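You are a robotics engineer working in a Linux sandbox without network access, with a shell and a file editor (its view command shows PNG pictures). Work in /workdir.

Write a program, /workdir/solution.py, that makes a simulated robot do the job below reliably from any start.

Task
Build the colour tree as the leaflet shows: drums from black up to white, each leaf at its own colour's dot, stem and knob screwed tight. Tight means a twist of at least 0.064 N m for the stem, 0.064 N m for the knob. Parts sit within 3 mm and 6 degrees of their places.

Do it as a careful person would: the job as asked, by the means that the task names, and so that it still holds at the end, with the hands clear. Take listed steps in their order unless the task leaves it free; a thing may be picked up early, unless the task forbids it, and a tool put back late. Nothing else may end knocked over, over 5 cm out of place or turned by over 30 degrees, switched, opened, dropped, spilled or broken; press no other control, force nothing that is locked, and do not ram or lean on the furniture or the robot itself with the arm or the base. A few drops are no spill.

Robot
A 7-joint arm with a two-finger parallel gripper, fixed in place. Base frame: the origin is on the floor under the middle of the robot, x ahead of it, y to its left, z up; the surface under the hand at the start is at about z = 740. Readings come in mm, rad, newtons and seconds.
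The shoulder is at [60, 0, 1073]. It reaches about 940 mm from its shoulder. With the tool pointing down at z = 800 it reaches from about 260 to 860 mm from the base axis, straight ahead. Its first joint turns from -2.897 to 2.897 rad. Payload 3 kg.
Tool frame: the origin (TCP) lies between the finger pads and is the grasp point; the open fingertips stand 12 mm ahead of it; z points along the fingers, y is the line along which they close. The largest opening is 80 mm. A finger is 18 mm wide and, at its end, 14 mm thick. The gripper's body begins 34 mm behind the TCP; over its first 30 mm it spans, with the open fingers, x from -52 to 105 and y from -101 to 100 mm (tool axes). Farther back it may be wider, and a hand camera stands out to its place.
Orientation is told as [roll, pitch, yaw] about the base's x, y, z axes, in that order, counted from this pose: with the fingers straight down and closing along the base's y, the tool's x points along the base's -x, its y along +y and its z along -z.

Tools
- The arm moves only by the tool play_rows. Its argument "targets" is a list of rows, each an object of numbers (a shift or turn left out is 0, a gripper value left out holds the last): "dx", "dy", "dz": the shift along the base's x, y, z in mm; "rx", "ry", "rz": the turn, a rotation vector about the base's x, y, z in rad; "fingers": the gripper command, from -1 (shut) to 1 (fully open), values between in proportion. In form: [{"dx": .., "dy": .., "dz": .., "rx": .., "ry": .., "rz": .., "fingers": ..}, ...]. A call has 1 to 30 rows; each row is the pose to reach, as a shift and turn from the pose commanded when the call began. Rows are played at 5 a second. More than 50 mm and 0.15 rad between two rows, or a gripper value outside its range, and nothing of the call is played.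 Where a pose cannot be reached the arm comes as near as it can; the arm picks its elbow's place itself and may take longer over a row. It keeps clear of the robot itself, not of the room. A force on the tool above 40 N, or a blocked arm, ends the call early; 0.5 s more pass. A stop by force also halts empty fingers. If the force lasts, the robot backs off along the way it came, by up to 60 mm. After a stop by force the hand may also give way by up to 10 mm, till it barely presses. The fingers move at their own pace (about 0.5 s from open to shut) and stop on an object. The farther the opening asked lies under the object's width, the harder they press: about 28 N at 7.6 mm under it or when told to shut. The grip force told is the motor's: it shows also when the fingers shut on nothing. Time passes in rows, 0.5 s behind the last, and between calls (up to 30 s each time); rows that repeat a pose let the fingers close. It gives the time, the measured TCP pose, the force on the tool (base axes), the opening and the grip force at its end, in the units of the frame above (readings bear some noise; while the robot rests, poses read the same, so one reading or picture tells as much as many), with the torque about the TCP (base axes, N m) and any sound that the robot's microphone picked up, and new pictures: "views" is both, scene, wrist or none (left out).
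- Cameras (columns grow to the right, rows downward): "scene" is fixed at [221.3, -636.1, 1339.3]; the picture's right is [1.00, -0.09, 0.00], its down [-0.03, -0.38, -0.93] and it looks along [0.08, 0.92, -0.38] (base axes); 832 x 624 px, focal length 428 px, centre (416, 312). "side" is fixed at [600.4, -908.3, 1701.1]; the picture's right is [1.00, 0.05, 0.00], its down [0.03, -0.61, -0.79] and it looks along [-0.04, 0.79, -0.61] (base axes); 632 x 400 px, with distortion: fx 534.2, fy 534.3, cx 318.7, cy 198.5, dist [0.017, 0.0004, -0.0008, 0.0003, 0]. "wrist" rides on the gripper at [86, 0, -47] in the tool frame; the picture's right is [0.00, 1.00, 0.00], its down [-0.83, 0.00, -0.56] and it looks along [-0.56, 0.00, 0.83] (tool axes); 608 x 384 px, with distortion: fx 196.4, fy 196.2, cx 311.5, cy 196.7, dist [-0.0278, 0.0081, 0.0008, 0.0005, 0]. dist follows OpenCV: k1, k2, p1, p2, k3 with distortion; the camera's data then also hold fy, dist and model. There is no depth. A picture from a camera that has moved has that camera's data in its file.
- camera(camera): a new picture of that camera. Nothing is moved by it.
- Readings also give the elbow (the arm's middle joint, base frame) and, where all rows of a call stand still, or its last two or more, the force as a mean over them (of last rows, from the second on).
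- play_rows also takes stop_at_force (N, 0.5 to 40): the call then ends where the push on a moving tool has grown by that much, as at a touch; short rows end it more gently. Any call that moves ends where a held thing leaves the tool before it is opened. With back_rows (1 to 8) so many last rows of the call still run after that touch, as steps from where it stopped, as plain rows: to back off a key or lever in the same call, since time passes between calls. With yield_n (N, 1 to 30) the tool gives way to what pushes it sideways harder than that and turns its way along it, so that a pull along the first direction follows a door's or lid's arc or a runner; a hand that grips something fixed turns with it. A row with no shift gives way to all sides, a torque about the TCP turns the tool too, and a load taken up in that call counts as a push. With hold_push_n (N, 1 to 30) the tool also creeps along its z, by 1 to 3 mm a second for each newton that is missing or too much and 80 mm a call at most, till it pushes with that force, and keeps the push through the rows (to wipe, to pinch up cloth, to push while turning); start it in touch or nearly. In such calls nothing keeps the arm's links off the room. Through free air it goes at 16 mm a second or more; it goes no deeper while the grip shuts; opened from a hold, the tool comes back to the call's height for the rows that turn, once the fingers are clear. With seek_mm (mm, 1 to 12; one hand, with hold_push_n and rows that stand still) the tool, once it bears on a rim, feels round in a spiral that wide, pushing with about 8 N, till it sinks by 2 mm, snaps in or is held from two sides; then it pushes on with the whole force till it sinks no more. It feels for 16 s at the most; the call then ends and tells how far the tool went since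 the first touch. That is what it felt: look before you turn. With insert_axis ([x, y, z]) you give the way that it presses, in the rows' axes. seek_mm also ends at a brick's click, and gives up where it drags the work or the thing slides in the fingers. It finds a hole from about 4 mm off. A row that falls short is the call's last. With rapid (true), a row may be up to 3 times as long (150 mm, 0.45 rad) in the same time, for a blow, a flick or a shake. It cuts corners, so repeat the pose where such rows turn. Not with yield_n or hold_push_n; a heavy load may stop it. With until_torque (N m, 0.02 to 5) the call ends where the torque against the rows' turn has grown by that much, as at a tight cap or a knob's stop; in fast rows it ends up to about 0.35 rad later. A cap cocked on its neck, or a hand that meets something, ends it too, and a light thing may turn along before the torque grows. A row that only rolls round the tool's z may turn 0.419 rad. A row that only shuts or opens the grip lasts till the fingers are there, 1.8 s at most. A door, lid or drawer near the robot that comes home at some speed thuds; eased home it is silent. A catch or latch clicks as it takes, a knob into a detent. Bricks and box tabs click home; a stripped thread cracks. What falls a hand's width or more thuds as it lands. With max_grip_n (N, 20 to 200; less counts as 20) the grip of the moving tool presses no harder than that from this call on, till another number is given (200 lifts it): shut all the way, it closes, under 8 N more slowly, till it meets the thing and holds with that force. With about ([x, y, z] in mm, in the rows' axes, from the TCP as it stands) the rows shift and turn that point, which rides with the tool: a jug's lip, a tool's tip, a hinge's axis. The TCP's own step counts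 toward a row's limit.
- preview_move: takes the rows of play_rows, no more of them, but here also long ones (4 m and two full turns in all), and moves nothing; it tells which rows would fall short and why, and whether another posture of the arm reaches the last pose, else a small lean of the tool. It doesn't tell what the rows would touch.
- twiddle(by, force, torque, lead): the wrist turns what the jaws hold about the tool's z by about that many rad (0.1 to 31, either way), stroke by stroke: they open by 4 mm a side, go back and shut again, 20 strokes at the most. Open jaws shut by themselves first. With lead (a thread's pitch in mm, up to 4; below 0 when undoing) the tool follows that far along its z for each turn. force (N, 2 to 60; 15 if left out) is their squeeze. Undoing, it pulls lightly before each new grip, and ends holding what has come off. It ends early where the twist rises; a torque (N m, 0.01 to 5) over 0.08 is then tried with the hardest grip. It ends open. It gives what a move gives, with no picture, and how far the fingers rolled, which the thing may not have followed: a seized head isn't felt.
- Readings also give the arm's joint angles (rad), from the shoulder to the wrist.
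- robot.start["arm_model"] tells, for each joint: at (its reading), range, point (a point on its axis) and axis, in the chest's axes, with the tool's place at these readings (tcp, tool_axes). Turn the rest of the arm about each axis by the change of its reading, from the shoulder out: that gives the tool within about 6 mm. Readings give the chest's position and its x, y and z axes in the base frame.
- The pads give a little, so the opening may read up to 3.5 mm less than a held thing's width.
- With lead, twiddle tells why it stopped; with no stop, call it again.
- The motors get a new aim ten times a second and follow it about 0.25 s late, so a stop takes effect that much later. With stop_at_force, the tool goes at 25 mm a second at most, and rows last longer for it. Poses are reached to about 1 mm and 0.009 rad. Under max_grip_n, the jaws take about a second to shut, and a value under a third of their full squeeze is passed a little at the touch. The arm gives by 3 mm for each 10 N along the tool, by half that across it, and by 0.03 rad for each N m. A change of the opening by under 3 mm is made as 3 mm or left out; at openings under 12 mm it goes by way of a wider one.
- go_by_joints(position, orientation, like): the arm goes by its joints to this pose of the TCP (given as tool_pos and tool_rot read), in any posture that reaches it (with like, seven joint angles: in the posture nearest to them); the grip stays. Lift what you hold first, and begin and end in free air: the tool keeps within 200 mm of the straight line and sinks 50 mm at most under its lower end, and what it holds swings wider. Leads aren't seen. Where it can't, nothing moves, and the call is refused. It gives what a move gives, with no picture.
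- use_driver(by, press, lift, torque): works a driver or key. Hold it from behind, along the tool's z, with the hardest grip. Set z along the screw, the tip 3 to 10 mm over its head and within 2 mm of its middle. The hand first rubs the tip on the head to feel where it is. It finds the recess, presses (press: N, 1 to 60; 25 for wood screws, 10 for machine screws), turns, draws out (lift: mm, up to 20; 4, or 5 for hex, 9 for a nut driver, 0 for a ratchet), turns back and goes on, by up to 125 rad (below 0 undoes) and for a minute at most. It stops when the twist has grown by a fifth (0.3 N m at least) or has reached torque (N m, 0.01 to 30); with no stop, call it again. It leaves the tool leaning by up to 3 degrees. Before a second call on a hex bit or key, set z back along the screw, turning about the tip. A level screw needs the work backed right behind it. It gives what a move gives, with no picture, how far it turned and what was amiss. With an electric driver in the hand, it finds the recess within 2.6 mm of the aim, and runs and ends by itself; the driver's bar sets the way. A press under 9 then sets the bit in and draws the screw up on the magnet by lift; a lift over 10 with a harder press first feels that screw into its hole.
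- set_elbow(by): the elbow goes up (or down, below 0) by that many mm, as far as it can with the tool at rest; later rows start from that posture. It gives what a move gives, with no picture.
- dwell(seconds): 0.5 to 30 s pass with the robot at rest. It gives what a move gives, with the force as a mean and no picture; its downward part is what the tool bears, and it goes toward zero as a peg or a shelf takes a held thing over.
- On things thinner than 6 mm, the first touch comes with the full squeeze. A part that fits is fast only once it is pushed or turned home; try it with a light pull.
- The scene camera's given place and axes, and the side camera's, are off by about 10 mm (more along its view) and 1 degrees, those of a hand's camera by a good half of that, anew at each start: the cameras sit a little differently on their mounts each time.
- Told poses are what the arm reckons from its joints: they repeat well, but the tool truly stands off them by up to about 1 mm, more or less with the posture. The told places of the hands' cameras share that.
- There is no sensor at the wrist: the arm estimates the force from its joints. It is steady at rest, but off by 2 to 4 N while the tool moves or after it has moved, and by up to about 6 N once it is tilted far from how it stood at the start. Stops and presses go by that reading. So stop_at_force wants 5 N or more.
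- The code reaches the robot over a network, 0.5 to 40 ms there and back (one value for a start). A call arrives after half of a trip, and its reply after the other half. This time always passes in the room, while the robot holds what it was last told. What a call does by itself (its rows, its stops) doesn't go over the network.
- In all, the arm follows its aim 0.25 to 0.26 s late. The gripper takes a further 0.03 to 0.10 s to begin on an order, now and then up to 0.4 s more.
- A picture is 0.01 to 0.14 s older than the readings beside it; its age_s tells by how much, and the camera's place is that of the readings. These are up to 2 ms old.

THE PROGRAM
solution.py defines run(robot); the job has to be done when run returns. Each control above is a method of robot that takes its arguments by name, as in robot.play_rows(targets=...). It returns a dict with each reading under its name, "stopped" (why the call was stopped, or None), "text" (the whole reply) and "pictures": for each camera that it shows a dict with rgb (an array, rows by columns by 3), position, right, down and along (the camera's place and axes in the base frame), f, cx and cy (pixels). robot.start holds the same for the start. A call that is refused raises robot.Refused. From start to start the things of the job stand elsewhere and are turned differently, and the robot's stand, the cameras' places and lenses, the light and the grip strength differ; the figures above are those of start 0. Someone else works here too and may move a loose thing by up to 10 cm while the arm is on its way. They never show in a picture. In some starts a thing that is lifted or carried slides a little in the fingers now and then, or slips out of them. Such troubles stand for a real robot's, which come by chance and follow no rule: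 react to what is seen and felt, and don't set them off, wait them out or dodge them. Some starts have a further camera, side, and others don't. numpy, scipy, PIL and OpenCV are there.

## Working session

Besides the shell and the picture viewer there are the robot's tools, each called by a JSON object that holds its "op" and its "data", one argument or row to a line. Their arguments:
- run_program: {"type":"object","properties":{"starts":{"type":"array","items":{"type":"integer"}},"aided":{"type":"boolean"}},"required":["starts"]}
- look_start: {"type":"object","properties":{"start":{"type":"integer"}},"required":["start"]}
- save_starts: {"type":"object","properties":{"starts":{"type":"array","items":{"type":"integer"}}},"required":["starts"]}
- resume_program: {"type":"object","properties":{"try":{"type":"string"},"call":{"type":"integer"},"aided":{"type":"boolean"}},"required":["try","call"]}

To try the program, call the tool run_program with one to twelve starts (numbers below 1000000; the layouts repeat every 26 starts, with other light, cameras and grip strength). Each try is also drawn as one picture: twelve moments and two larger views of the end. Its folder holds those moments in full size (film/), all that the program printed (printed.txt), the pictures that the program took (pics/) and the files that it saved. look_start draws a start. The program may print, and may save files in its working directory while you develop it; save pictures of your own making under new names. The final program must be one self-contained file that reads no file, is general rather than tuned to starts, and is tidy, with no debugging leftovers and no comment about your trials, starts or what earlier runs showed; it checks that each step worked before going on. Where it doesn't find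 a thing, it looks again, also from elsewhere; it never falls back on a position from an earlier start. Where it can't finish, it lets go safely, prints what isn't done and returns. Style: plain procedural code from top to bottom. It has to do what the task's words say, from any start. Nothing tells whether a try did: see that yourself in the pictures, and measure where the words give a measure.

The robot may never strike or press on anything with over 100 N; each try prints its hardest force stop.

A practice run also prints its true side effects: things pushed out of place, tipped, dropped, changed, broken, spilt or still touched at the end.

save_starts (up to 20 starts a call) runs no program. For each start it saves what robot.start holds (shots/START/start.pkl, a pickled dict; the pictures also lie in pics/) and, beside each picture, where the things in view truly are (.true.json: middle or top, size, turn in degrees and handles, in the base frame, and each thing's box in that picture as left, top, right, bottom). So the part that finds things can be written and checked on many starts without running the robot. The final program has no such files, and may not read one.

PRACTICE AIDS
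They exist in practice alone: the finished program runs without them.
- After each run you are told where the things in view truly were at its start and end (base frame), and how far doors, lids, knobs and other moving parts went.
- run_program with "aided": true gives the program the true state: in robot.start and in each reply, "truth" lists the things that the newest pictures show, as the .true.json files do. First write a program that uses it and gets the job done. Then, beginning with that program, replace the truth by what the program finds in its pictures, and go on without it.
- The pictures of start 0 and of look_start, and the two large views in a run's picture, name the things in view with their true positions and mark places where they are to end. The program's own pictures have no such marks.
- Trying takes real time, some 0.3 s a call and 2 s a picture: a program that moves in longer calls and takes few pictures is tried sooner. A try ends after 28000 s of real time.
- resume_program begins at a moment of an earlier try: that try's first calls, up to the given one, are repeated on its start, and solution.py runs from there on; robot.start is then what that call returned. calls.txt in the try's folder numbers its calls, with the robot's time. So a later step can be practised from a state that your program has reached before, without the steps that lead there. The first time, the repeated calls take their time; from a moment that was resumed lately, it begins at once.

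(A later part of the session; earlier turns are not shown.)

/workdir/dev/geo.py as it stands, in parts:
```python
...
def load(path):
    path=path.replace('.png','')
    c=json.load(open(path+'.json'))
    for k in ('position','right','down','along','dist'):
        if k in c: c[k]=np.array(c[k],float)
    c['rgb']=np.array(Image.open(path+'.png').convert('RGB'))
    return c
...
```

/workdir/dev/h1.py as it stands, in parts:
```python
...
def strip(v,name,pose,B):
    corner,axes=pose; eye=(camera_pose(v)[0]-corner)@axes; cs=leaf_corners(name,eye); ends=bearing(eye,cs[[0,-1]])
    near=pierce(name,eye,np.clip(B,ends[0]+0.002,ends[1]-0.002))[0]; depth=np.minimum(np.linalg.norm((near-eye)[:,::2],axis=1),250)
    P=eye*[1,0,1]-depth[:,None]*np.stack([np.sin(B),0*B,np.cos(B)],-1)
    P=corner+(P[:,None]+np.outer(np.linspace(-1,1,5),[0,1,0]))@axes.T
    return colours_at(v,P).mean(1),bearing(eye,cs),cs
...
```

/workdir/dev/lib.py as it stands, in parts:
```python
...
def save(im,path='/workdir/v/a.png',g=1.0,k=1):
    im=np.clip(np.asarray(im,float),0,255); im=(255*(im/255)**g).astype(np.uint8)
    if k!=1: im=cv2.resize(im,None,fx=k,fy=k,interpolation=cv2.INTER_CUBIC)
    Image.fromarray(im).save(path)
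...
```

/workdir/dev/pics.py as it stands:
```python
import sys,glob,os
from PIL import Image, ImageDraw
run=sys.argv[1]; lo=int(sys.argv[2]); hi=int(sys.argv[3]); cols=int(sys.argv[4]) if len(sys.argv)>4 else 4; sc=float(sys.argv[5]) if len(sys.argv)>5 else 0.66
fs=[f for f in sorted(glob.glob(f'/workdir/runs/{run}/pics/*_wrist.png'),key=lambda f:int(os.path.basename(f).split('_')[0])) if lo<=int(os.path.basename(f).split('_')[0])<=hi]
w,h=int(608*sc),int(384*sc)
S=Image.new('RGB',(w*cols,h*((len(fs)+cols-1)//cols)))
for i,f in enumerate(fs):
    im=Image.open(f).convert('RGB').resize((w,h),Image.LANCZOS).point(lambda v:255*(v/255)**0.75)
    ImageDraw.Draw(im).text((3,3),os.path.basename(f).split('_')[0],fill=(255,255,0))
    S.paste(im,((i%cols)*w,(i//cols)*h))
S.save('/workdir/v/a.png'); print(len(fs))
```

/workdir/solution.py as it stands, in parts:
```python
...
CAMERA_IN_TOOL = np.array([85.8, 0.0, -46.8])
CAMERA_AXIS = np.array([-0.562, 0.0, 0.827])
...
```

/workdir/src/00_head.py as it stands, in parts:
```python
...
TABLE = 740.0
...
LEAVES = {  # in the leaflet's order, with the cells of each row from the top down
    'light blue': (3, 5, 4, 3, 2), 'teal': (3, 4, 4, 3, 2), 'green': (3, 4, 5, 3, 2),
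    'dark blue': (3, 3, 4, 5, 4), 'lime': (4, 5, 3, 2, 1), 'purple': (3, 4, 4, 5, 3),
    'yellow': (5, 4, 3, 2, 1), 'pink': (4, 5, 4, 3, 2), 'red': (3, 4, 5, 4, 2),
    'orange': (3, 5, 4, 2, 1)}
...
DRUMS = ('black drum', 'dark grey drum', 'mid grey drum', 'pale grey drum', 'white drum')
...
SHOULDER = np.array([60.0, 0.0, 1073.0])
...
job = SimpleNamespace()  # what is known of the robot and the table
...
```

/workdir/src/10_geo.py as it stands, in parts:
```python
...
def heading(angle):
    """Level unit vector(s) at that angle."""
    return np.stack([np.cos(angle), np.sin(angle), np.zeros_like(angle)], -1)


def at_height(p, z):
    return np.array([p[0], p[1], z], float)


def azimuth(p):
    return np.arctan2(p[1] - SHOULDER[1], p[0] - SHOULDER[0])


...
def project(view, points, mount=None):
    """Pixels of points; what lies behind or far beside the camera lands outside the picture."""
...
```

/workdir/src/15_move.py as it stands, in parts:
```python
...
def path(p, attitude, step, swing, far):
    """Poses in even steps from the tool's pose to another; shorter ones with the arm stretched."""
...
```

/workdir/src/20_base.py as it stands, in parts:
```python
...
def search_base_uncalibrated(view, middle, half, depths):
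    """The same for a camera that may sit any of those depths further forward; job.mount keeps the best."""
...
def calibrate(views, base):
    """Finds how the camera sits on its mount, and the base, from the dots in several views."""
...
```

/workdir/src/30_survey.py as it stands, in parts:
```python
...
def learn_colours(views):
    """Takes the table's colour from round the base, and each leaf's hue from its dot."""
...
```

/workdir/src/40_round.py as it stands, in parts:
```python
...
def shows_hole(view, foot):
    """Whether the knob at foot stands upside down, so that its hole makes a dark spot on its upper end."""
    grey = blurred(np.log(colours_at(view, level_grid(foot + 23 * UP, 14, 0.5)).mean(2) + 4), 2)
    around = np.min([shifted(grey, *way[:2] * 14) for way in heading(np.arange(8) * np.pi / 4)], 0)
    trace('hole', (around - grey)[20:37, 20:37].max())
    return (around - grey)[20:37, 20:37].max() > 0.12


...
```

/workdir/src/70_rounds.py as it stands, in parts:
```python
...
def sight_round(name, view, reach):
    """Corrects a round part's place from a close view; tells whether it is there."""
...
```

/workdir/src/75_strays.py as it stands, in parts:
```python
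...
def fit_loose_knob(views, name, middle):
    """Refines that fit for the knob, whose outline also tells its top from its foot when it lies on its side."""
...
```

View /workdir/v/a.png

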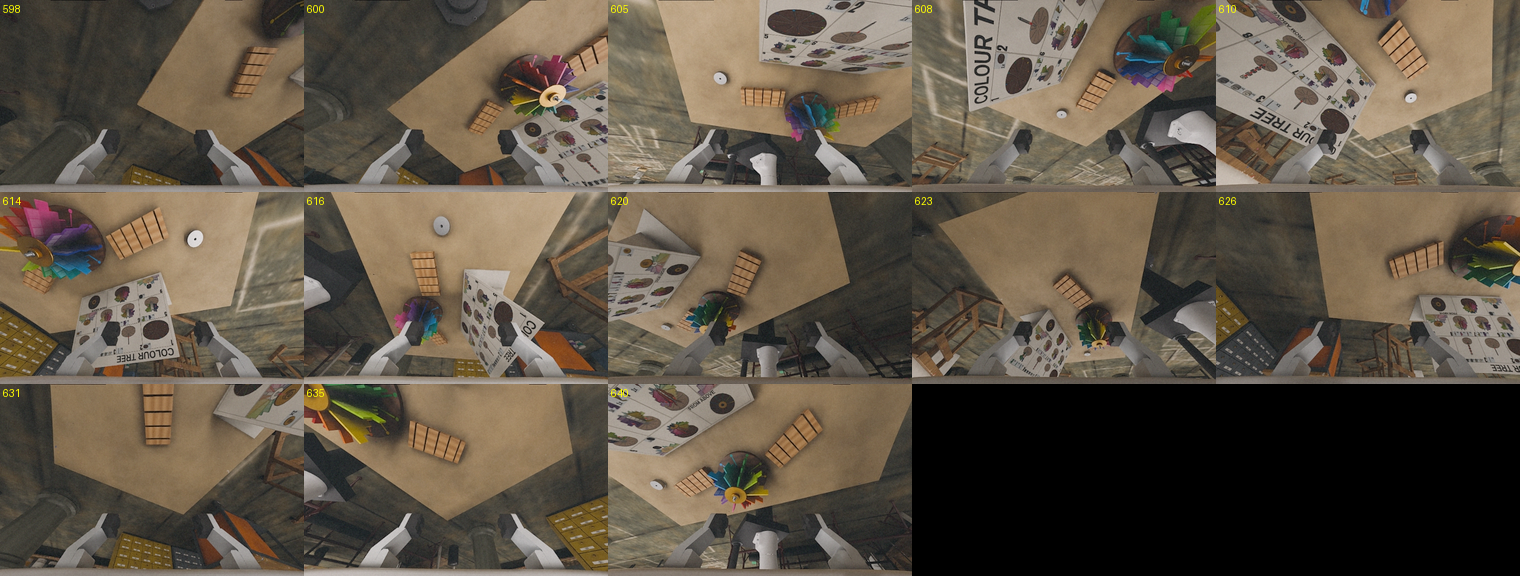

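```bash
cd /workdir && awk '$1>=500 && $1<=545' runs/060_start142/calls.txt | awk '{printf "%s:%s:%s ", $1,$2,substr($4,1,2)}'; echo; python3 - <<'E'
import json
for n in (560,563,568,569,580):
    j=json.load(open(f'/workdir/runs/060_start142/pics/{n}_wrist.json'))
    print(n,j if n==568 else {k:j[k] for k in j if k in('position','along','time_s')})
E
python3 dev/pics.py 060_start142 560 583 3 0.8; cat runs/060_start142/printed.txt
```

```text
500:903.5:pl 501:904.8:go 502:905.9:pl 503:908.1:pl 504:909.3:pl 505:911.4:pl 506:912.5:pl 507:913.9:pl 508:915.2:pl 509:915.9:pl 510:918.3:pl 511:919.1:go 512:920.2:pl 513:921.3:pl 514:922.0:pl 515:923.3:pl 516:924.5:go 517:925.6:pl 518:928.8:pl 519:930.1:go 520:931.2:pl 521:937.4:pl 522:938.3:pl 523:940.3:go 524:941.7:pl 525:944.4:pl 526:945.5:pl 527:947.6:pl 528:948.8:pl 529:950.1:pl 530:951.9:pl 531:953.0:pl 532:954.1:pl 533:955.0:pl 534:956.5:pl 535:960.9:pl 536:962.0:pl 537:964.3:pl 538:966.2:go 539:967.3:pl 540:969.0:pl 541:970.2:pl 542:971.9:pl 543:973.2:pl 544:974.9:pl 545:976.3:pl 
560 {'position': [489.0, 189.3, 1011.1], 'along': [-0.0066, 0.5637, -0.826]}
563 {'position': [330.7, 348.4, 1011.3], 'along': [0.5655, -0.014, -0.8247]}
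568 {'position': [958.9, 7.6, 1039.0], 'right': [-0.2413, -0.9704, -0.0018], 'down': [-0.969, 0.2409, 0.0544], 'along': [-0.0523, 0.0149, -0.9985], 'f': 196.4, 'cx': 311.5, 'cy': 196.7, 'fy': 196.2, 'dist': [-0.0278, 0.0081, 0.0008, 0.0005, 0], 'model': 'radial', 'age_s': 0.084}
569 {'position': [959.1, 8.4, 876.6], 'along': [-0.0521, 0.0148, -0.9986]}
580 {'position': [340.5, 225.7, 1131.7], 'along': [0.3575, 0.2897, -0.8878]}
6
Stopped: the knob was not found.
Not done: knob
```

View /workdir/v/a.png

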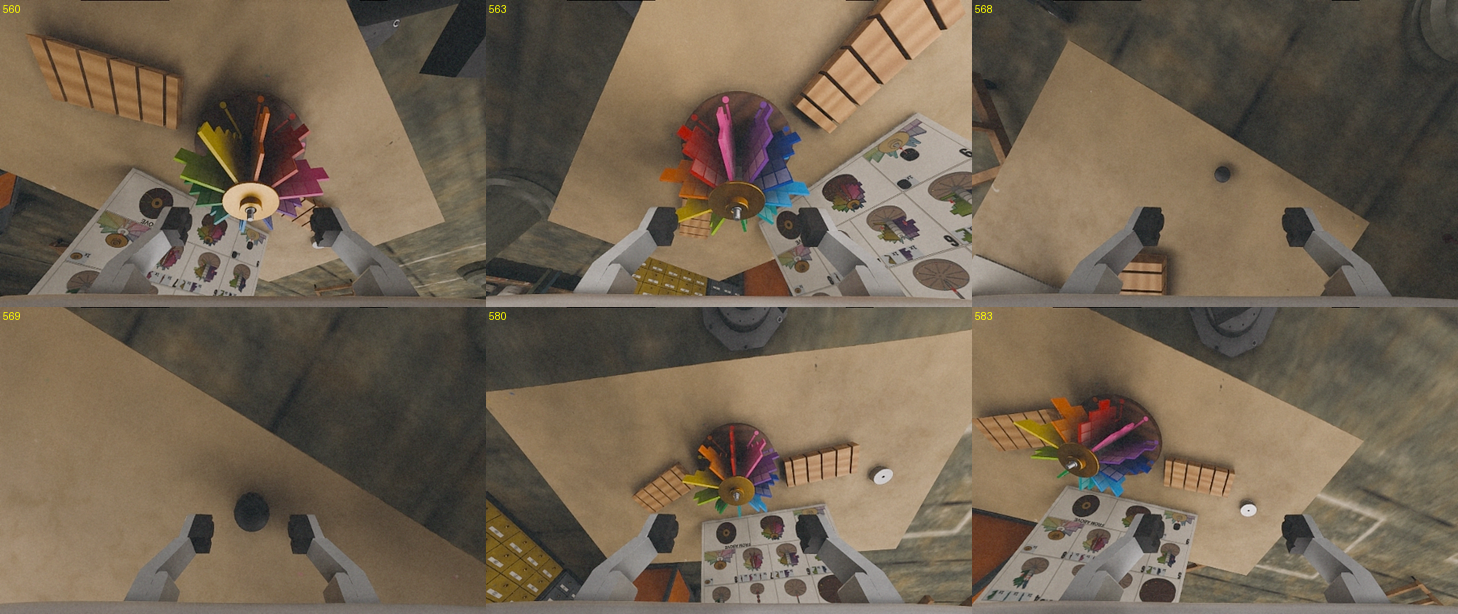

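```bash
cd /workdir && cat > dev/ks.py <<'E'
import glob,re
rows=[]
for f in sorted(glob.glob('runs/0[1-9]*/log.txt')):
    L=open(f).read().split('\n'); now=None; att=None
    for i,l in enumerate(L):
        if l.startswith('====='): now=re.sub(r' [\d.]+$','',l[6:].strip())
        if l.startswith('attitude'): att=[float(x) for x in re.findall(r'-?\d+\.?\d*',l)]
        if l.startswith('held knob') or l.startswith('held crown'):
            nxt=[m for m in L[i+1:i+60] if not m.startswith(('view','true'))][:1]
            rows.append((l.split()[1],f[5:-8],att[1],l.split()[-1],nxt[0][:8] if nxt else ''))
import collections
C=collections.Counter((r[0],abs(r[2])>0.01,r[4][:5]) for r in rows)
for k in sorted(C): print(k,C[k])
for r in rows:
    if r[0]=='knob' and (abs(r[2])>0.01 or not r[4].startswith('attit')): print(r)
E
python3 dev/ks.py; python3 - <<'E'
import json,glob,os,numpy as np
# in the clean runs: the close view of the knob is the last low picture before the tree pictures
for r in sorted(glob.glob('/workdir/runs/056_*')+glob.glob('/workdir/runs/060_*')):
    fs=sorted(glob.glob(r+'/pics/*_wrist.json'),key=lambda f:int(os.path.basename(f).split('_')[0]))
    out=[]
    for f in fs:
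        j=json.load(open(f))
        if j['position'][2]<900 and j['position'][2]>780: out.append((os.path.basename(f).split('_')[0],np.round(j['position']).astype(int).tolist(),round(float(np.arccos(-j['along'][2])-0.597),2)))
    print(r[-12:],out[-3:])
E
```

```text
('crown', False, 'play ') 62
('crown', True, 'play ') 14
('knob', False, 'play ') 76
('knob', True, 'play ') 23
('knob', '019_start2', 0.0, '28.8', 'play [65')
('knob', '022_start11', 0.0, '28.5', 'play [67')
('knob', '022_start12', 0.54, '29.0', 'play [90')
('knob', '022_start12', 0.0, '28.7', 'play [76')
('knob', '022_start8', 0.54, '28.9', 'play [91')
('knob', '022_start8', 0.0, '28.9', 'play [73')
('knob', '023_start13', 0.0, '28.6', 'play [61')
('knob', '023_start16', 0.0, '28.7', 'play [64')
('knob', '023_start18', 0.45, '28.7', 'play [ 8')
('knob', '023_start18', 0.0, '29.1', 'play [60')
('knob', '023_start20', 0.45, '28.6', 'play [ 8')
('knob', '023_start20', 0.0, '29.0', 'play [75')
('knob', '023_start22', 0.0, '28.9', 'play [80')
('knob', '023_start23', -0.09, '28.5', 'play [ 8')
('knob', '023_start23', 0.0, '28.7', 'play [76')
('knob', '023_start6', 0.0, '29.4', 'play [79')
('knob', '024_start0', 0.0, '28.5', 'play [71')
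('knob', '024_start1', -0.09, '29.2', 'play [ 8')
('knob', '024_start1', 0.0, '28.6', 'play [67')
('knob', '024_start14', 0.0, '28.8', 'play [ 7')
('knob', '024_start2', 0.0, '28.8', 'play [64')
('knob', '024_start21', 0.0, '29.1', 'play [72')
('knob', '024_start24', 0.81, '29.2', 'play [94')
('knob', '024_start24', 0.0, '28.5', 'play [77')
('knob', '024_start25', 0.0, '28.8', 'play [ 4')
('knob', '024_start29', 0.0, '28.4', 'play [74')
('knob', '024_start7', 0.54, '29.2', 'play [90')
('knob', '024_start7', 0.0, '29.2', 'play [71')
('knob', '025_start17', -0.18, '28.5', 'play [ 8')
('knob', '025_start17', 0.0, '28.5', 'play [ 7')
('knob', '025_start29', 0.0, '28.4', 'play [74')
('knob', '025_start30', 0.0, '28.9', 'play [75')
('knob', '025_start57', 0.0, '28.8', 'play [83')
('knob', '025_start62', 0.0, '28.8', 'play [79')
('knob', '025_start63', 0.0, '28.6', 'play [67')
('knob', '025_start66', 0.0, '28.9', 'play [ 7')
('knob', '025_start68', 0.0, '28.7', 'play [64')
('knob', '025_start75', -0.18, '28.6', 'play [ 8')
('knob', '025_start75', 0.0, '28.8', 'play [76')
('knob', '039_start78', 0.0, '29.0', 'play [71')
('knob', '039_start79', -0.09, '28.8', 'play [ 8')
('knob', '039_start79', 0.0, '28.8', 'play [18')
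('knob', '039_start80', 0.0, '29.2', 'play [65')
('knob', '039_start81', 0.0, '28.5', 'play [74')
('knob', '039_start82', 0.0, '29.0', 'play [75')
('knob', '039_start83', 0.0, '29.2', 'play [83')
('knob', '039_start86', 0.54, '29.0', 'play [91')
('knob', '039_start86', 0.0, '29.0', 'play [21')
('knob', '039_start87', 0.0, '29.1', 'play [79')
('knob', '039_start88', 0.0, '28.5', 'play [79')
('knob', '039_start88', 0.0, '28.9', 'play [79')
('knob', '039_start89', 0.0, '28.8', 'play [67')
('knob', '041_start84', 0.0, '29.0', 'play [79')
('knob', '041_start85', 0.54, '28.9', 'play [90')
('knob', '041_start85', 0.0, '28.9', 'play [57')
('knob', '041_start90', 0.54, '29.2', 'play [91')
('knob', '041_start90', 0.0, '28.8', 'play [74')
('knob', '041_start91', 0.0, '29.0', 'play [61')
('knob', '041_start93', 0.0, '28.6', 'play [75')
('knob', '041_start94', 0.0, '28.6', 'play [64')
('knob', '041_start95', -0.18, '28.4', 'play [ 8')
('knob', '041_start95', 0.0, '28.8', 'play [55')
('knob', '042_start100', 0.0, '28.6', 'play [80')
('knob', '042_start101', -0.09, '28.9', 'play [ 8')
('knob', '042_start101', 0.0, '29.1', 'play [64')
('knob', '042_start92', 0.0, '28.6', 'play [ 7')
('knob', '042_start93', 0.0, '28.6', 'play [75')
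('knob', '042_start96', 0.36, '29.0', 'play [ 8')
('knob', '042_start97', 0.36, '28.1', 'play [ 8')
('knob', '042_start97', 0.0, '28.1', 'play [66')
('knob', '042_start98', 0.54, '29.1', 'play [ 8')
('knob', '042_start98', 0.0, '28.6', 'play [66')
('knob', '042_start99', 0.0, '29.0', 'play [72')
('knob', '055_start117', 0.0, '29.0', 'play [61')
('knob', '055_start118', 0.0, '28.6', 'play [ 7')
('knob', '055_start119', 0.0, '28.6', 'play [75')
('knob', '055_start120', 0.0, '28.6', 'play [64')
('knob', '055_start121', -0.18, '28.4', 'play [ 8')
('knob', '055_start121', 0.0, '28.7', 'play [63')
('knob', '055_start122', 0.45, '28.8', 'play [ 8')
('knob', '055_start122', 0.0, '28.8', 'play [49')
('knob', '055_start123', 0.36, '28.4', 'play [ 8')
('knob', '055_start123', 0.0, '28.7', 'play [30')
('knob', '055_start124', 0.54, '29.2', 'play [ 8')
('knob', '055_start124', 0.0, '29.2', 'play [17')
('knob', '057_start100', 0.0, '29.9', 'play [16')
('knob', '057_start100', 0.0, '28.9', 'play [35')
('knob', '057_start101', 0.0, '29.1', 'play [79')
('knob', '057_start103', 0.0, '28.9', 'play [ 5')
('knob', '057_start103', 0.0, '28.9', 'play [42')
('knob', '057_start105', 0.0, '29.0', 'play [42')
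('knob', '058_start100', 0.0, '29.2', 'play [16')
('knob', '058_start100', 0.0, '29.2', 'play [19')
('knob', '058_start103', 0.0, '29.2', 'play [ 4')
('knob', '058_start103', 0.0, '28.9', 'play [ 5')
('knob', '058_start104', 0.0, '28.6', 'play [62')
('knob', '058_start104', 0.0, '29.0', 'play [62')
('knob', '058_start105', 0.0, '29.0', 'play [42')
('knob', '058_start105', 0.0, '28.8', 'play [44')
056_start125 [('228', [285, 330, 838], -0.0), ('592', [959, 104, 885], -0.47), ('618', [644, -45, 839], 0.0)]
056_start126 [('231', [185, 363, 837], 0.0), ('566', [662, -90, 839], 0.0), ('592', [756, 52, 839], 0.0)]
056_start127 [('607', [673, -75, 840], 0.0), ('632', [753, -112, 831], 0.09), ('649', [188, 463, 839], 0.0)]
056_start128 [('618', [925, -170, 867], -0.36), ('648', [970, -15, 886], -0.38), ('666', [346, 362, 839], -0.0)]
056_start129 [('641', [376, -529, 839], 0.0), ('688', [472, -370, 823], 0.18), ('703', [411, -398, 838], 0.0)]
056_start130 [('618', [637, -88, 839], 0.0), ('712', [542, -27, 839], 0.0), ('794', [208, 407, 839], -0.0)]
056_start131 [('580', [436, 95, 840], -0.0), ('605', [740, -155, 831], 0.09), ('622', [206, 445, 838], 0.0)]
056_start132 [('185', [194, 266, 823], 0.17), ('605', [713, -145, 840], 0.0), ('632', [568, -84, 839], -0.0)]
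056_start133 [('540', [698, -142, 840], 0.0), ('566', [669, -23, 838], 0.0), ('611', [622, 41, 838], 0.0)]
056_start134 [('189', [272, 106, 838], -0.0), ('512', [596, -169, 840], 0.0), ('538', [679, -74, 839], -0.0)]
060_start135 [('527', [623, -67, 840], 0.0), ('576', [581, 49, 840], 0.01), ('602', [769, 11, 838], 0.0)]
060_start136 [('194', [281, 408, 838], 0.0), ('548', [653, 51, 840], -0.0), ('573', [714, -97, 839], 0.0)]
060_start137 [('715', [684, 29, 840], -0.0), ('740', [958, 77, 876], -0.54), ('756', [511, 124, 838], 0.0)]
060_start138 [('808', [794, 48, 815], 0.27), ('852', [794, 49, 813], 0.27), ('892', [794, 49, 814], 0.27)]
060_start139 [('237', [387, 253, 838], -0.0), ('625', [645, -20, 840], 0.0), ('651', [718, 52, 838], 0.0)]
060_start140 [('192', [295, 244, 838], -0.0), ('542', [790, 95, 823], 0.18), ('571', [710, -48, 838], -0.0)]
060_start141 [('236', [267, 332, 838], -0.0), ('582', [497, 40, 840], -0.0), ('607', [594, -5, 839], 0.0)]
060_start142 [('191', [217, 320, 838], -0.0), ('546', [584, 9, 840], 0.01), ('569', [959, 8, 877], -0.54)]
060_start143 [('190', [139, 392, 838], -0.0), ('551', [466, 61, 840], -0.0), ('577', [542, 34, 839], -0.0)]
060_start144 [('190', [240, 228, 837], 0.0), ('544', [591, -150, 839], -0.0), ('569', [640, -222, 839], -0.0)]
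```

```bash
cd /workdir && cat > dev/ks.py <<'E'
import glob,re,collections
rows=[]
for f in sorted(glob.glob('runs/0[1-9]*/log.txt')):
    L=[l for l in open(f).read().split('\n') if not l.startswith(('view','true'))]; att=None
    for i,l in enumerate(L):
        if l.startswith('attitude'): att=[float(x) for x in re.findall(r'-?\d+\.?\d*',l)]
        m=re.match(r'held (knob|crown|\w+( grey)? drum)',l)
        if m:
            nxt=[m for m in L[i+1:i+8] if m.startswith('play')][:2]
            lost=any('left the tool' in x or 'lost' in x for x in nxt)
            rows.append((m.group(1).split()[-1],f[5:-8],att[1],lost,nxt))
for r in rows:
    if r[0]=='knob' and abs(r[2])>0.3: print(r[1],r[2],[x[:170] for x in r[4]])
E
python3 dev/ks.py | cut -c1-420; grep -n "trace('play'" src/*.py
```

```text
022_start12 0.54 ['play [909.1  21.4 783. ] [ 2.902  0.539 -0.005] err [ 0.   0.5 -0.5] F [-1.7, 2.0, 1.1] 29.0  t 841.5 q3 -0.038', 'play [909.1  21.  955.6] [ 2.902  0.537 -0.005] err [ 0.  -0.4  0.6] F [0.3, -1.7, -0.1] 29.0  t 843.4 q3 0.031']
022_start8 0.54 ['play [912.8  -0.4 783.1] [3.147 0.541 0.004] err [-0.6  0.4 -0.1] F [0.3, 0.6, -1.8] 28.9  t 904.6 q3 0.028', 'play [912.8  -0.1 955.3] [ 3.143  0.536 -0.002] err [0.  0.3 0.3] F [0.0, 0.3, -1.4] 28.9  t 906.5 q3 0.037']
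023_start18 0.45 ['play [ 883.3 -142.8  781.9] [ 2.44   0.449 -0.002] err [ 0.  -0.5 -0.7] F [-0.9, 0.1, 0.4] 28.7  t 783.5 q3 0.066', 'play [ 883.4 -142.8  955. ] [2.44  0.447 0.   ] err [0.1 0.  0. ] F [0.0, 0.1, -1.4] 28.7  t 785.4 q3 0.133']
023_start20 0.45 ['play [ 898.  -117.1  782.7] [3.009 0.45  0.   ] err [ 0.4  0.1 -0.1] F [0.5, -0.8, 1.5] 28.6  t 955.6 q3 0.03', 'play [ 898.  -116.9  955.3] [3.009 0.45  0.   ] err [0.  0.2 0.3] F [-0.4, 0.4, 2.1] 28.6  t 957.7 q3 0.066']
024_start24 0.81 ['play [943.  -16.6 784.8] [3.386 0.806 0.003] err [-0.7 -0.1 -0.1] F [2.1, -0.4, -1.5] 29.2  t 921.1 q3 0.56', 'play [943.6 -16.1 955.7] [3.386 0.806 0.003] err [0.6 0.5 0.7] F [1.1, 0.0, -2.5] 29.2  t 923.6 q3 0.588']
024_start7 0.54 ['play [907.8  78.7 782.9] [ 3.232  0.541 -0.001] err [-0.3  0.5 -0.1] F [0.9, -1.6, -3.8] 29.2  t 928.5 q3 0.208', 'play [907.   78.2 954.8] [ 3.231  0.541 -0.001] err [-0.8 -0.5 -0.2] F [0.2, -1.6, -4.5] 29.2  t 930.4 q3 0.297']
039_start86 0.54 ['play [914.2  -0.3 782.5] [ 3.141  0.541 -0.004] err [-0.1  0.2 -0.7] F [1.8, -1.5, 2.2] 29.0  t 1016.9 q3 0.03', 'play [914.    0.5 955.1] [3.147 0.541 0.002] err [-0.2  0.8  0.1] F [1.6, -1.2, 2.2] 29.0  t 1019.0 q3 0.028']
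041_start85 0.54 ['play [908.4  78.1 783.4] [3.1   0.54  0.009] err [-0.1  0.2  0. ] F [-0.6, -1.7, -2.7] 28.9  t 1078.9 q3 0.166', 'play [908.2  77.8 955. ] [3.096 0.539 0.   ] err [-0.2 -0.3  0. ] F [-1.0, -2.4, -4.5] 28.9  t 1080.8 q3 0.236']
041_start90 0.54 ['play [910.9  20.3 782.9] [2.906 0.539 0.002] err [0.1 0.  0.1] F [-1.7, 1.6, -3.4] 29.2  t 904.1 q3 0.195', 'play [910.9  19.7 954.5] [2.906 0.539 0.002] err [ 0.  -0.6 -0.5] F [-2.0, 0.9, -1.5] 29.2  t 906.1 q3 0.297']
042_start96 0.36 ['play [ 883.1 -143.9  782.2] [ 2.969  0.356 -0.003] err [-0.2 -0.5 -0.3] F [-0.3, 1.8, -1.7] 29.0  t 1219.9 q3 0.251', 'play [ 883.  -144.2  954.4] [ 2.969  0.359 -0.003] err [-0.1 -0.3 -0.6] F [0.1, 0.7, -1.2] 0.0 stopped in row 8: the held thing left the tool; the commande t 1221.9 q3 0.']
042_start97 0.36 ['play [ 864.4 -195.3  783.2] [ 2.508  0.359 -0.007] err [-0.2 -0.2  0.5] F [0.8, -2.4, -1.8] 28.1  t 970.1 q3 0.075', 'play [ 864.3 -195.1  955.5] [ 2.51   0.361 -0.002] err [-0.1  0.2  0.5] F [0.3, -2.1, -1.6] 28.1  t 972.2 q3 0.126']
042_start98 0.54 ['play [ 898.5 -115.2  783.1] [2.618 0.541 0.003] err [-0.2  0.3  0.1] F [1.1, 1.6, -3.1] 29.1  t 1364.7 q3 -0.045', 'play [ 898.6 -114.5  955.1] [2.618 0.539 0.003] err [0.1 0.7 0.1] F [0.9, 0.8, -0.7] 29.1  t 1366.7 q3 0.0']
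055_start122 0.45 ['play [ 883.2 -141.2  783.7] [2.449 0.445 0.   ] err [ 0.  -0.2  0.3] F [-1.3, 1.8, -0.4] 28.8  t 926.6 q3 0.077', 'play [ 883.  -141.   955.1] [2.449 0.445 0.   ] err [-0.2  0.2  0.1] F [-1.3, 1.8, -0.9] 28.8  t 928.5 q3 0.143']
055_start123 0.36 ['play [ 865.1 -195.4  781.6] [2.506 0.36  0.   ] err [ 0.1  0.2 -0.6] F [-0.4, -0.7, -1.4] 28.4  t 1078.8 q3 0.19', 'play [ 865.1 -195.1  955.6] [2.507 0.363 0.   ] err [0.  0.3 0.6] F [-0.7, 0.8, 0.9] 28.4  t 1080.8 q3 0.257']
055_start124 0.54 ['play [ 898.9 -114.8  783.3] [2.613 0.536 0.   ] err [0.  0.7 0.2] F [0.1, -0.6, -1.6] 29.2  t 1057.5 q3 0.087', 'play [ 898.6 -115.2  954.9] [2.611 0.537 0.002] err [-0.3 -0.4 -0.1] F [1.7, 1.2, -0.9] 29.2  t 1059.4 q3 0.175']
src/15_move.py:90:        trace('play', job.tcp, job.attitude, 'err', job.tcp - p, 'F', job.reply['ft_force'], job.opening, (stopped or '')[:60], 't', job.reply['time_s'], 'q3', job.reply['joint angles'][2])
```

```bash
cd /workdir && cat > dev/ks.py <<'E'
import glob,re,collections
N=collections.Counter(); ev=[]
for f in sorted(glob.glob('runs/0[1-9]*/log.txt')):
    L=[l for l in open(f).read().split('\n') if not l.startswith(('view','true'))]; att=None; now=None; since=None
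    for i,l in enumerate(L):
        if l.startswith('====='): now=re.sub(r' [\d.]+$','',l[6:].strip()); since=None
        if l.startswith('attitude'): att=[float(x) for x in re.findall(r'-?\d+\.?\d*',l)]
        if l.startswith('held'):
            k='drum' if now and 'drum' in now else now if now in('stem','knob','crown') else 'leaf'
            N[k,bool(att and abs(att[1])>0.3 and k!='leaf')]+=1; since=0; pitch=att and att[1]
        if l.startswith('play') and since is not None: since+=1
        if l.startswith('play') and 'left the tool' in l:
            ev.append((f[5:-8],now,since,pitch if since else None,re.search(r'row \d+',l).group(0),l[5:27]))
print(N)
for e in ev:
    if e[1] and ('drum' in e[1] or e[1] in('knob','crown')): print(*e)
print(collections.Counter(('drum' if e[1] and 'drum' in e[1] else e[1] if e[1] in('stem','knob','crown') else 'leaf') for e in ev))
E
python3 dev/ks.py | cut -c1-220
```

```text
Counter({('drum', False): 623, ('stem', False): 203, ('knob', False): 70, ('crown', False): 69, ('leaf', False): 42, ('knob', True): 15, ('crown', True): 7, ('drum', True): 2})
022_start1 dark grey drum 1 0.0 row 4 [415.1 412.8 783. ] [ 
023_start17 crown 2 0.0 row 4 [688.8 -33.5 955.5] [ 
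023_start6 dark grey drum 2 0.0 row 4 [253.2 421.6 926.4] [1
024_start17 black drum 4 0.0 row 7 [593.1 169.2 965.4] [ 
025_start29 crown 2 0.0 row 4 [ 781.3 -124.5  954.1]
025_start60 black drum 2 0.0 row 4 [730.6  68.  925.5] [ 
025_start60 black drum 4 0.0 row 5 [723.  154.6 964.5] [1
025_start62 crown 1 -0.18 row 4 [859.   30.3 783.4] [-
025_start63 white drum 2 0.0 row 4 [272.2 420.1 953.8] [ 
025_start68 pale grey drum 2 0.0 row 4 [481.3  80.6 947.6] [ 
034_start7 white drum 2 0.0 row 4 [387.5 513.5 936.9] [ 
036_start17 white drum 1 0.0 row 4 [371.5 221.2 780.2] [1
036_start6 mid grey drum 2 0.0 row 4 [229.9 487.2 914.5] [ 
036_start6 mid grey drum 2 0.0 row 4 [180.  505.1 954.8] [1
036_start8 mid grey drum 1 0.0 row 4 [479.7 372.7 780.2] [ 
037_start19 mid grey drum 2 0.0 row 4 [356.1 424.6 925.9] [ 
039_start78 black drum 1 0.0 row 4 [708.6  23.  779.8] [0
039_start78 white drum 2 0.0 row 4 [213.4 369.3 925.7] [ 
039_start88 knob 1 0.0 row 4 [791.9 -17.8 781.2] [ 
042_start96 mid grey drum 3 0.0 row 1 [350.8 388.1 965. ] [1
042_start96 knob 2 0.36 row 8 [ 883.  -144.2  954.4]
042_start98 crown 2 0.0 row 7 [830.1 -78.6 926.1] [0
042_start99 pale grey drum 2 0.0 row 4 [514.3 172.2 953.1] [ 
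042_start99 crown 2 0.72 row 7 [925.5  98.2 954.8] [ 
043_start106 dark grey drum 2 0.0 row 4 [320.4 175.9 955.4] [ 
055_start117 crown 4 0.0 row 6 [444.2 313.6 965.1] [ 
055_start121 knob 2 -0.18 row 8 [ 843.3 -191.3  954.7]
059_start101 black drum None None row 1 [694.8  22.8 788.2] [ 
Counter({'leaf': 25, 'drum': 19, 'crown': 6, 'knob': 3, 'stem': 2})
```

```bash
cd /workdir && sed -n '/^def calibrate/,/^def outline/p' solution.py; cat >> dev/lib.py <<'E'
def picv(run,n,opening=80):
    f=f'/workdir/runs/{run}/pics/{n:03d}_wrist'; c=json.load(open(f+'.json'))
    axes=np.array([c['right'],c['down'],c['along']],float)
    inT=np.array([[0,1,0],np.cross(CAMERA_AXIS,[0,1,0]),CAMERA_AXIS],float)
    U,_,Vt=np.linalg.svd(axes.T@inT); tool=U@Vt
    place=np.array(c['position'],float)
    return SimpleNamespace(rgb=np.asarray(Image.open(f+'.png').convert('RGB'),np.float32),place=place,axes=axes,focal=np.array([c['f'],c['fy']]),
        centre=np.array([c['cx'],c['cy']]),dist=np.array(c['dist'],float),tcp=place-tool@CAMERA_IN_TOOL,tool=tool,opening=opening)
def picnums(run): return sorted(int(os.path.basename(f).split('_')[0]) for f in glob.glob(f'/workdir/runs/{run}/pics/*_wrist.png'))
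E
```

```text
def calibrate(views, base):
    """Finds how the camera sits on its mount, and the base, from the dots in several views."""
    sightings = []
    for view in views:
        score, rough = search_base_uncalibrated(view, base, 135, range(-24, 25, 8))
        if score > 1.2:
            numbers, places = dots_in(view, rough)
            sightings.append((view, numbers, project(view, places)))
    if sum(len(numbers) >= 5 for _, numbers, _ in sightings) < 4:
        return None

    def misfit(x):
        errors = [(project(view, dot_places(x[:3])[numbers], x[3:]) - uv).ravel() for view, numbers, uv in sightings]
        return np.concatenate(errors + [x[3:] * [0.02, 0.02, 0.02, 10, 10, 10, 0.4]])

    fit = least_squares(misfit, np.r_[base, np.zeros(7)], loss='soft_l1', f_scale=0.3, x_scale='jac')
    spread = np.median(np.abs(fit.fun))
    if spread > 0.4:
        return None
    job.mount = fit.x[3:]
    return fit.x[:3]


def update_base(view):
    """Corrects the base's pose from the dots in a view; tells whether enough of them agreed."""
    numbers, places = dots_in(view, job.base)
    if len(numbers) < 3:
        return False
    fit = least_squares(lambda base: (dot_places(base)[numbers] - places)[:, :2].ravel(), job.base,
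                        loss='cauchy', f_scale=0.25, x_scale=[1, 1, 0.01])
    agreeing = np.linalg.norm(fit.fun.reshape(-1, 2), axis=1) < 0.9
    if agreeing.sum() < 3:
        return False
    job.base = fit.x
    return True


# ---------------------------------------------------------------- getting to know the table

def learn_colours(views):
    """Takes the table's colour from round the base, and each leaf's hue from its dot."""
    ring = at_height(job.base, TABLE) + 135 * heading(np.arange(90) * np.pi / 45)
    job.table_colour = np.median(np.concatenate([colours_at(v, ring)[in_sight(v, ring)] for v in views]), 0)
    dots = np.median([colours_at(view, dot_places(job.base)) for view in views], 0)
    job.hues = dict(zip(DOTS, hue_and_saturation(dots)[0]))
    job.hues['green'] -= 0.25  # being dark, this leaf takes on the most of the table's warm light


def find_base():
    """Looks round till the base is seen, then calibrates the camera on it."""
    here = azimuth(job.tcp)
    for angle in (0.45, here, -0.2, 1.1, -0.85, 1.7, -1.5):
        view = look_round(angle, 500)
        score, base = search_base_uncalibrated(view, SHOULDER + 560 * heading(angle), 480, (-16, 0, 16))
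        if score < 2:
            continue
        middle, toward = at_height(base, DOT_Z), azimuth(base)
        views = [look_at(middle, distance, (toward + yaw, pitch, 0), clear=TABLE + 220)
                 for distance, yaw, pitch in ((290, -1.5, 0.35), (280, -0.5, -0.05), (270, 0.4, 0.3),
                                              (380, 1.3, 0.15), (260, 2.6, 0.45))]
        base = calibrate(views + [view], base)
        if base is not None:
            job.base = base
            learn_colours(views)
            return views + [view]
    raise Stuck('the base was not found')


def survey():
    """Pictures of the whole table from an inner and an outer arc."""
    toward = azimuth(job.base)
    stations = ((0, 440), (0.5, 440), (0.95, 520), (0.62, 690), (0.3, 690), (-0.3, 690), (-0.62, 690),
                (-0.9, 560), (-0.5, 440))
    return [look_round(toward + turn, radius, 0.12) for turn, radius in stations]


# ---------------------------------------------------------------- round parts

def outline(view, foot, rings, ways):
```

```bash
cd /workdir && cat >> dev/lib.py <<'E'
def calib_run(run):
    ns=picnums(run); ns=[n for n in ns if n>0]
    v0=picv(run,ns[0]); angle=azimuth(v0.tcp)
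    score,base=search_base_uncalibrated(v0,SHOULDER+560*heading(angle),480,(-16,0,16))
    vs=[picv(run,n) for n in ns[1:6]]
    job.base=calibrate(vs+[v0],base); learn_colours(vs); return vs
E
cat > dev/k2.py <<'E'
exec(open('/workdir/dev/lib.py').read())
r='060_start138'; calib_run(r); print(job.base,job.mount,job.table_colour)
job.parts={'stem':np.array([300,700,740.])}; job.done=['stem',*DRUMS,*LEAVES,'crown']
vs=[picv(r,n) for n in (705,708,711,714,718)]
pose,c=fit_loose_knob(vs,'knob',np.array([900,0,752.])); print(pose,c)
job.parts['knob']=at_height(pose[0],TABLE)
print(sight_round('knob',picv(r,721),9.0))
v=picv(r,722,50); print(sight_round('knob',v,4.0), shows_hole(v,job.parts['knob']), shows_hole(v,at_height(pose[0],TABLE)),shows_hole(picv(r,721),at_height(pose[0],TABLE)))
ims=[]
for v in vs+[picv(r,721),picv(r,722)]:
    u=project(v,pose[0]).astype(int); ims.append(cv2.resize((255*(v.rgb[u[1]-35:u[1]+35,u[0]-35:u[0]+35]/255)**0.5),None,fx=3,fy=3,interpolation=cv2.INTER_CUBIC))
save(np.concatenate([i for i in ims if i.shape[:2]==(210,210)],1))
E
python3 dev/k2.py
```

```text
calibration [663.938 312.064   0.16   -4.609  -4.111  -7.734   0.003  -0.001  -0.01    1.821] 0.066 [10, 10, 10, 10, 10, 10]
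[663.938 312.064   0.16 ] [-4.609 -4.111 -7.734  0.003 -0.001 -0.01   1.821] [112.637  83.843  54.733]
fits [0.647 0.621 0.621 0.59 ]
(array([875.011,   1.543, 755.944]), array([-0.041,  0.017,  0.999])) 0.5632498693466187
sight knob [877.011   0.843 740.   ] [ 2.  -0.7  0. ] 0.324
True
sight knob [879.511   0.843 740.   ] [ 2.5 -0.   0. ] 0.122
hole 0.742
hole 0.742
hole 0.37
False True True True
```

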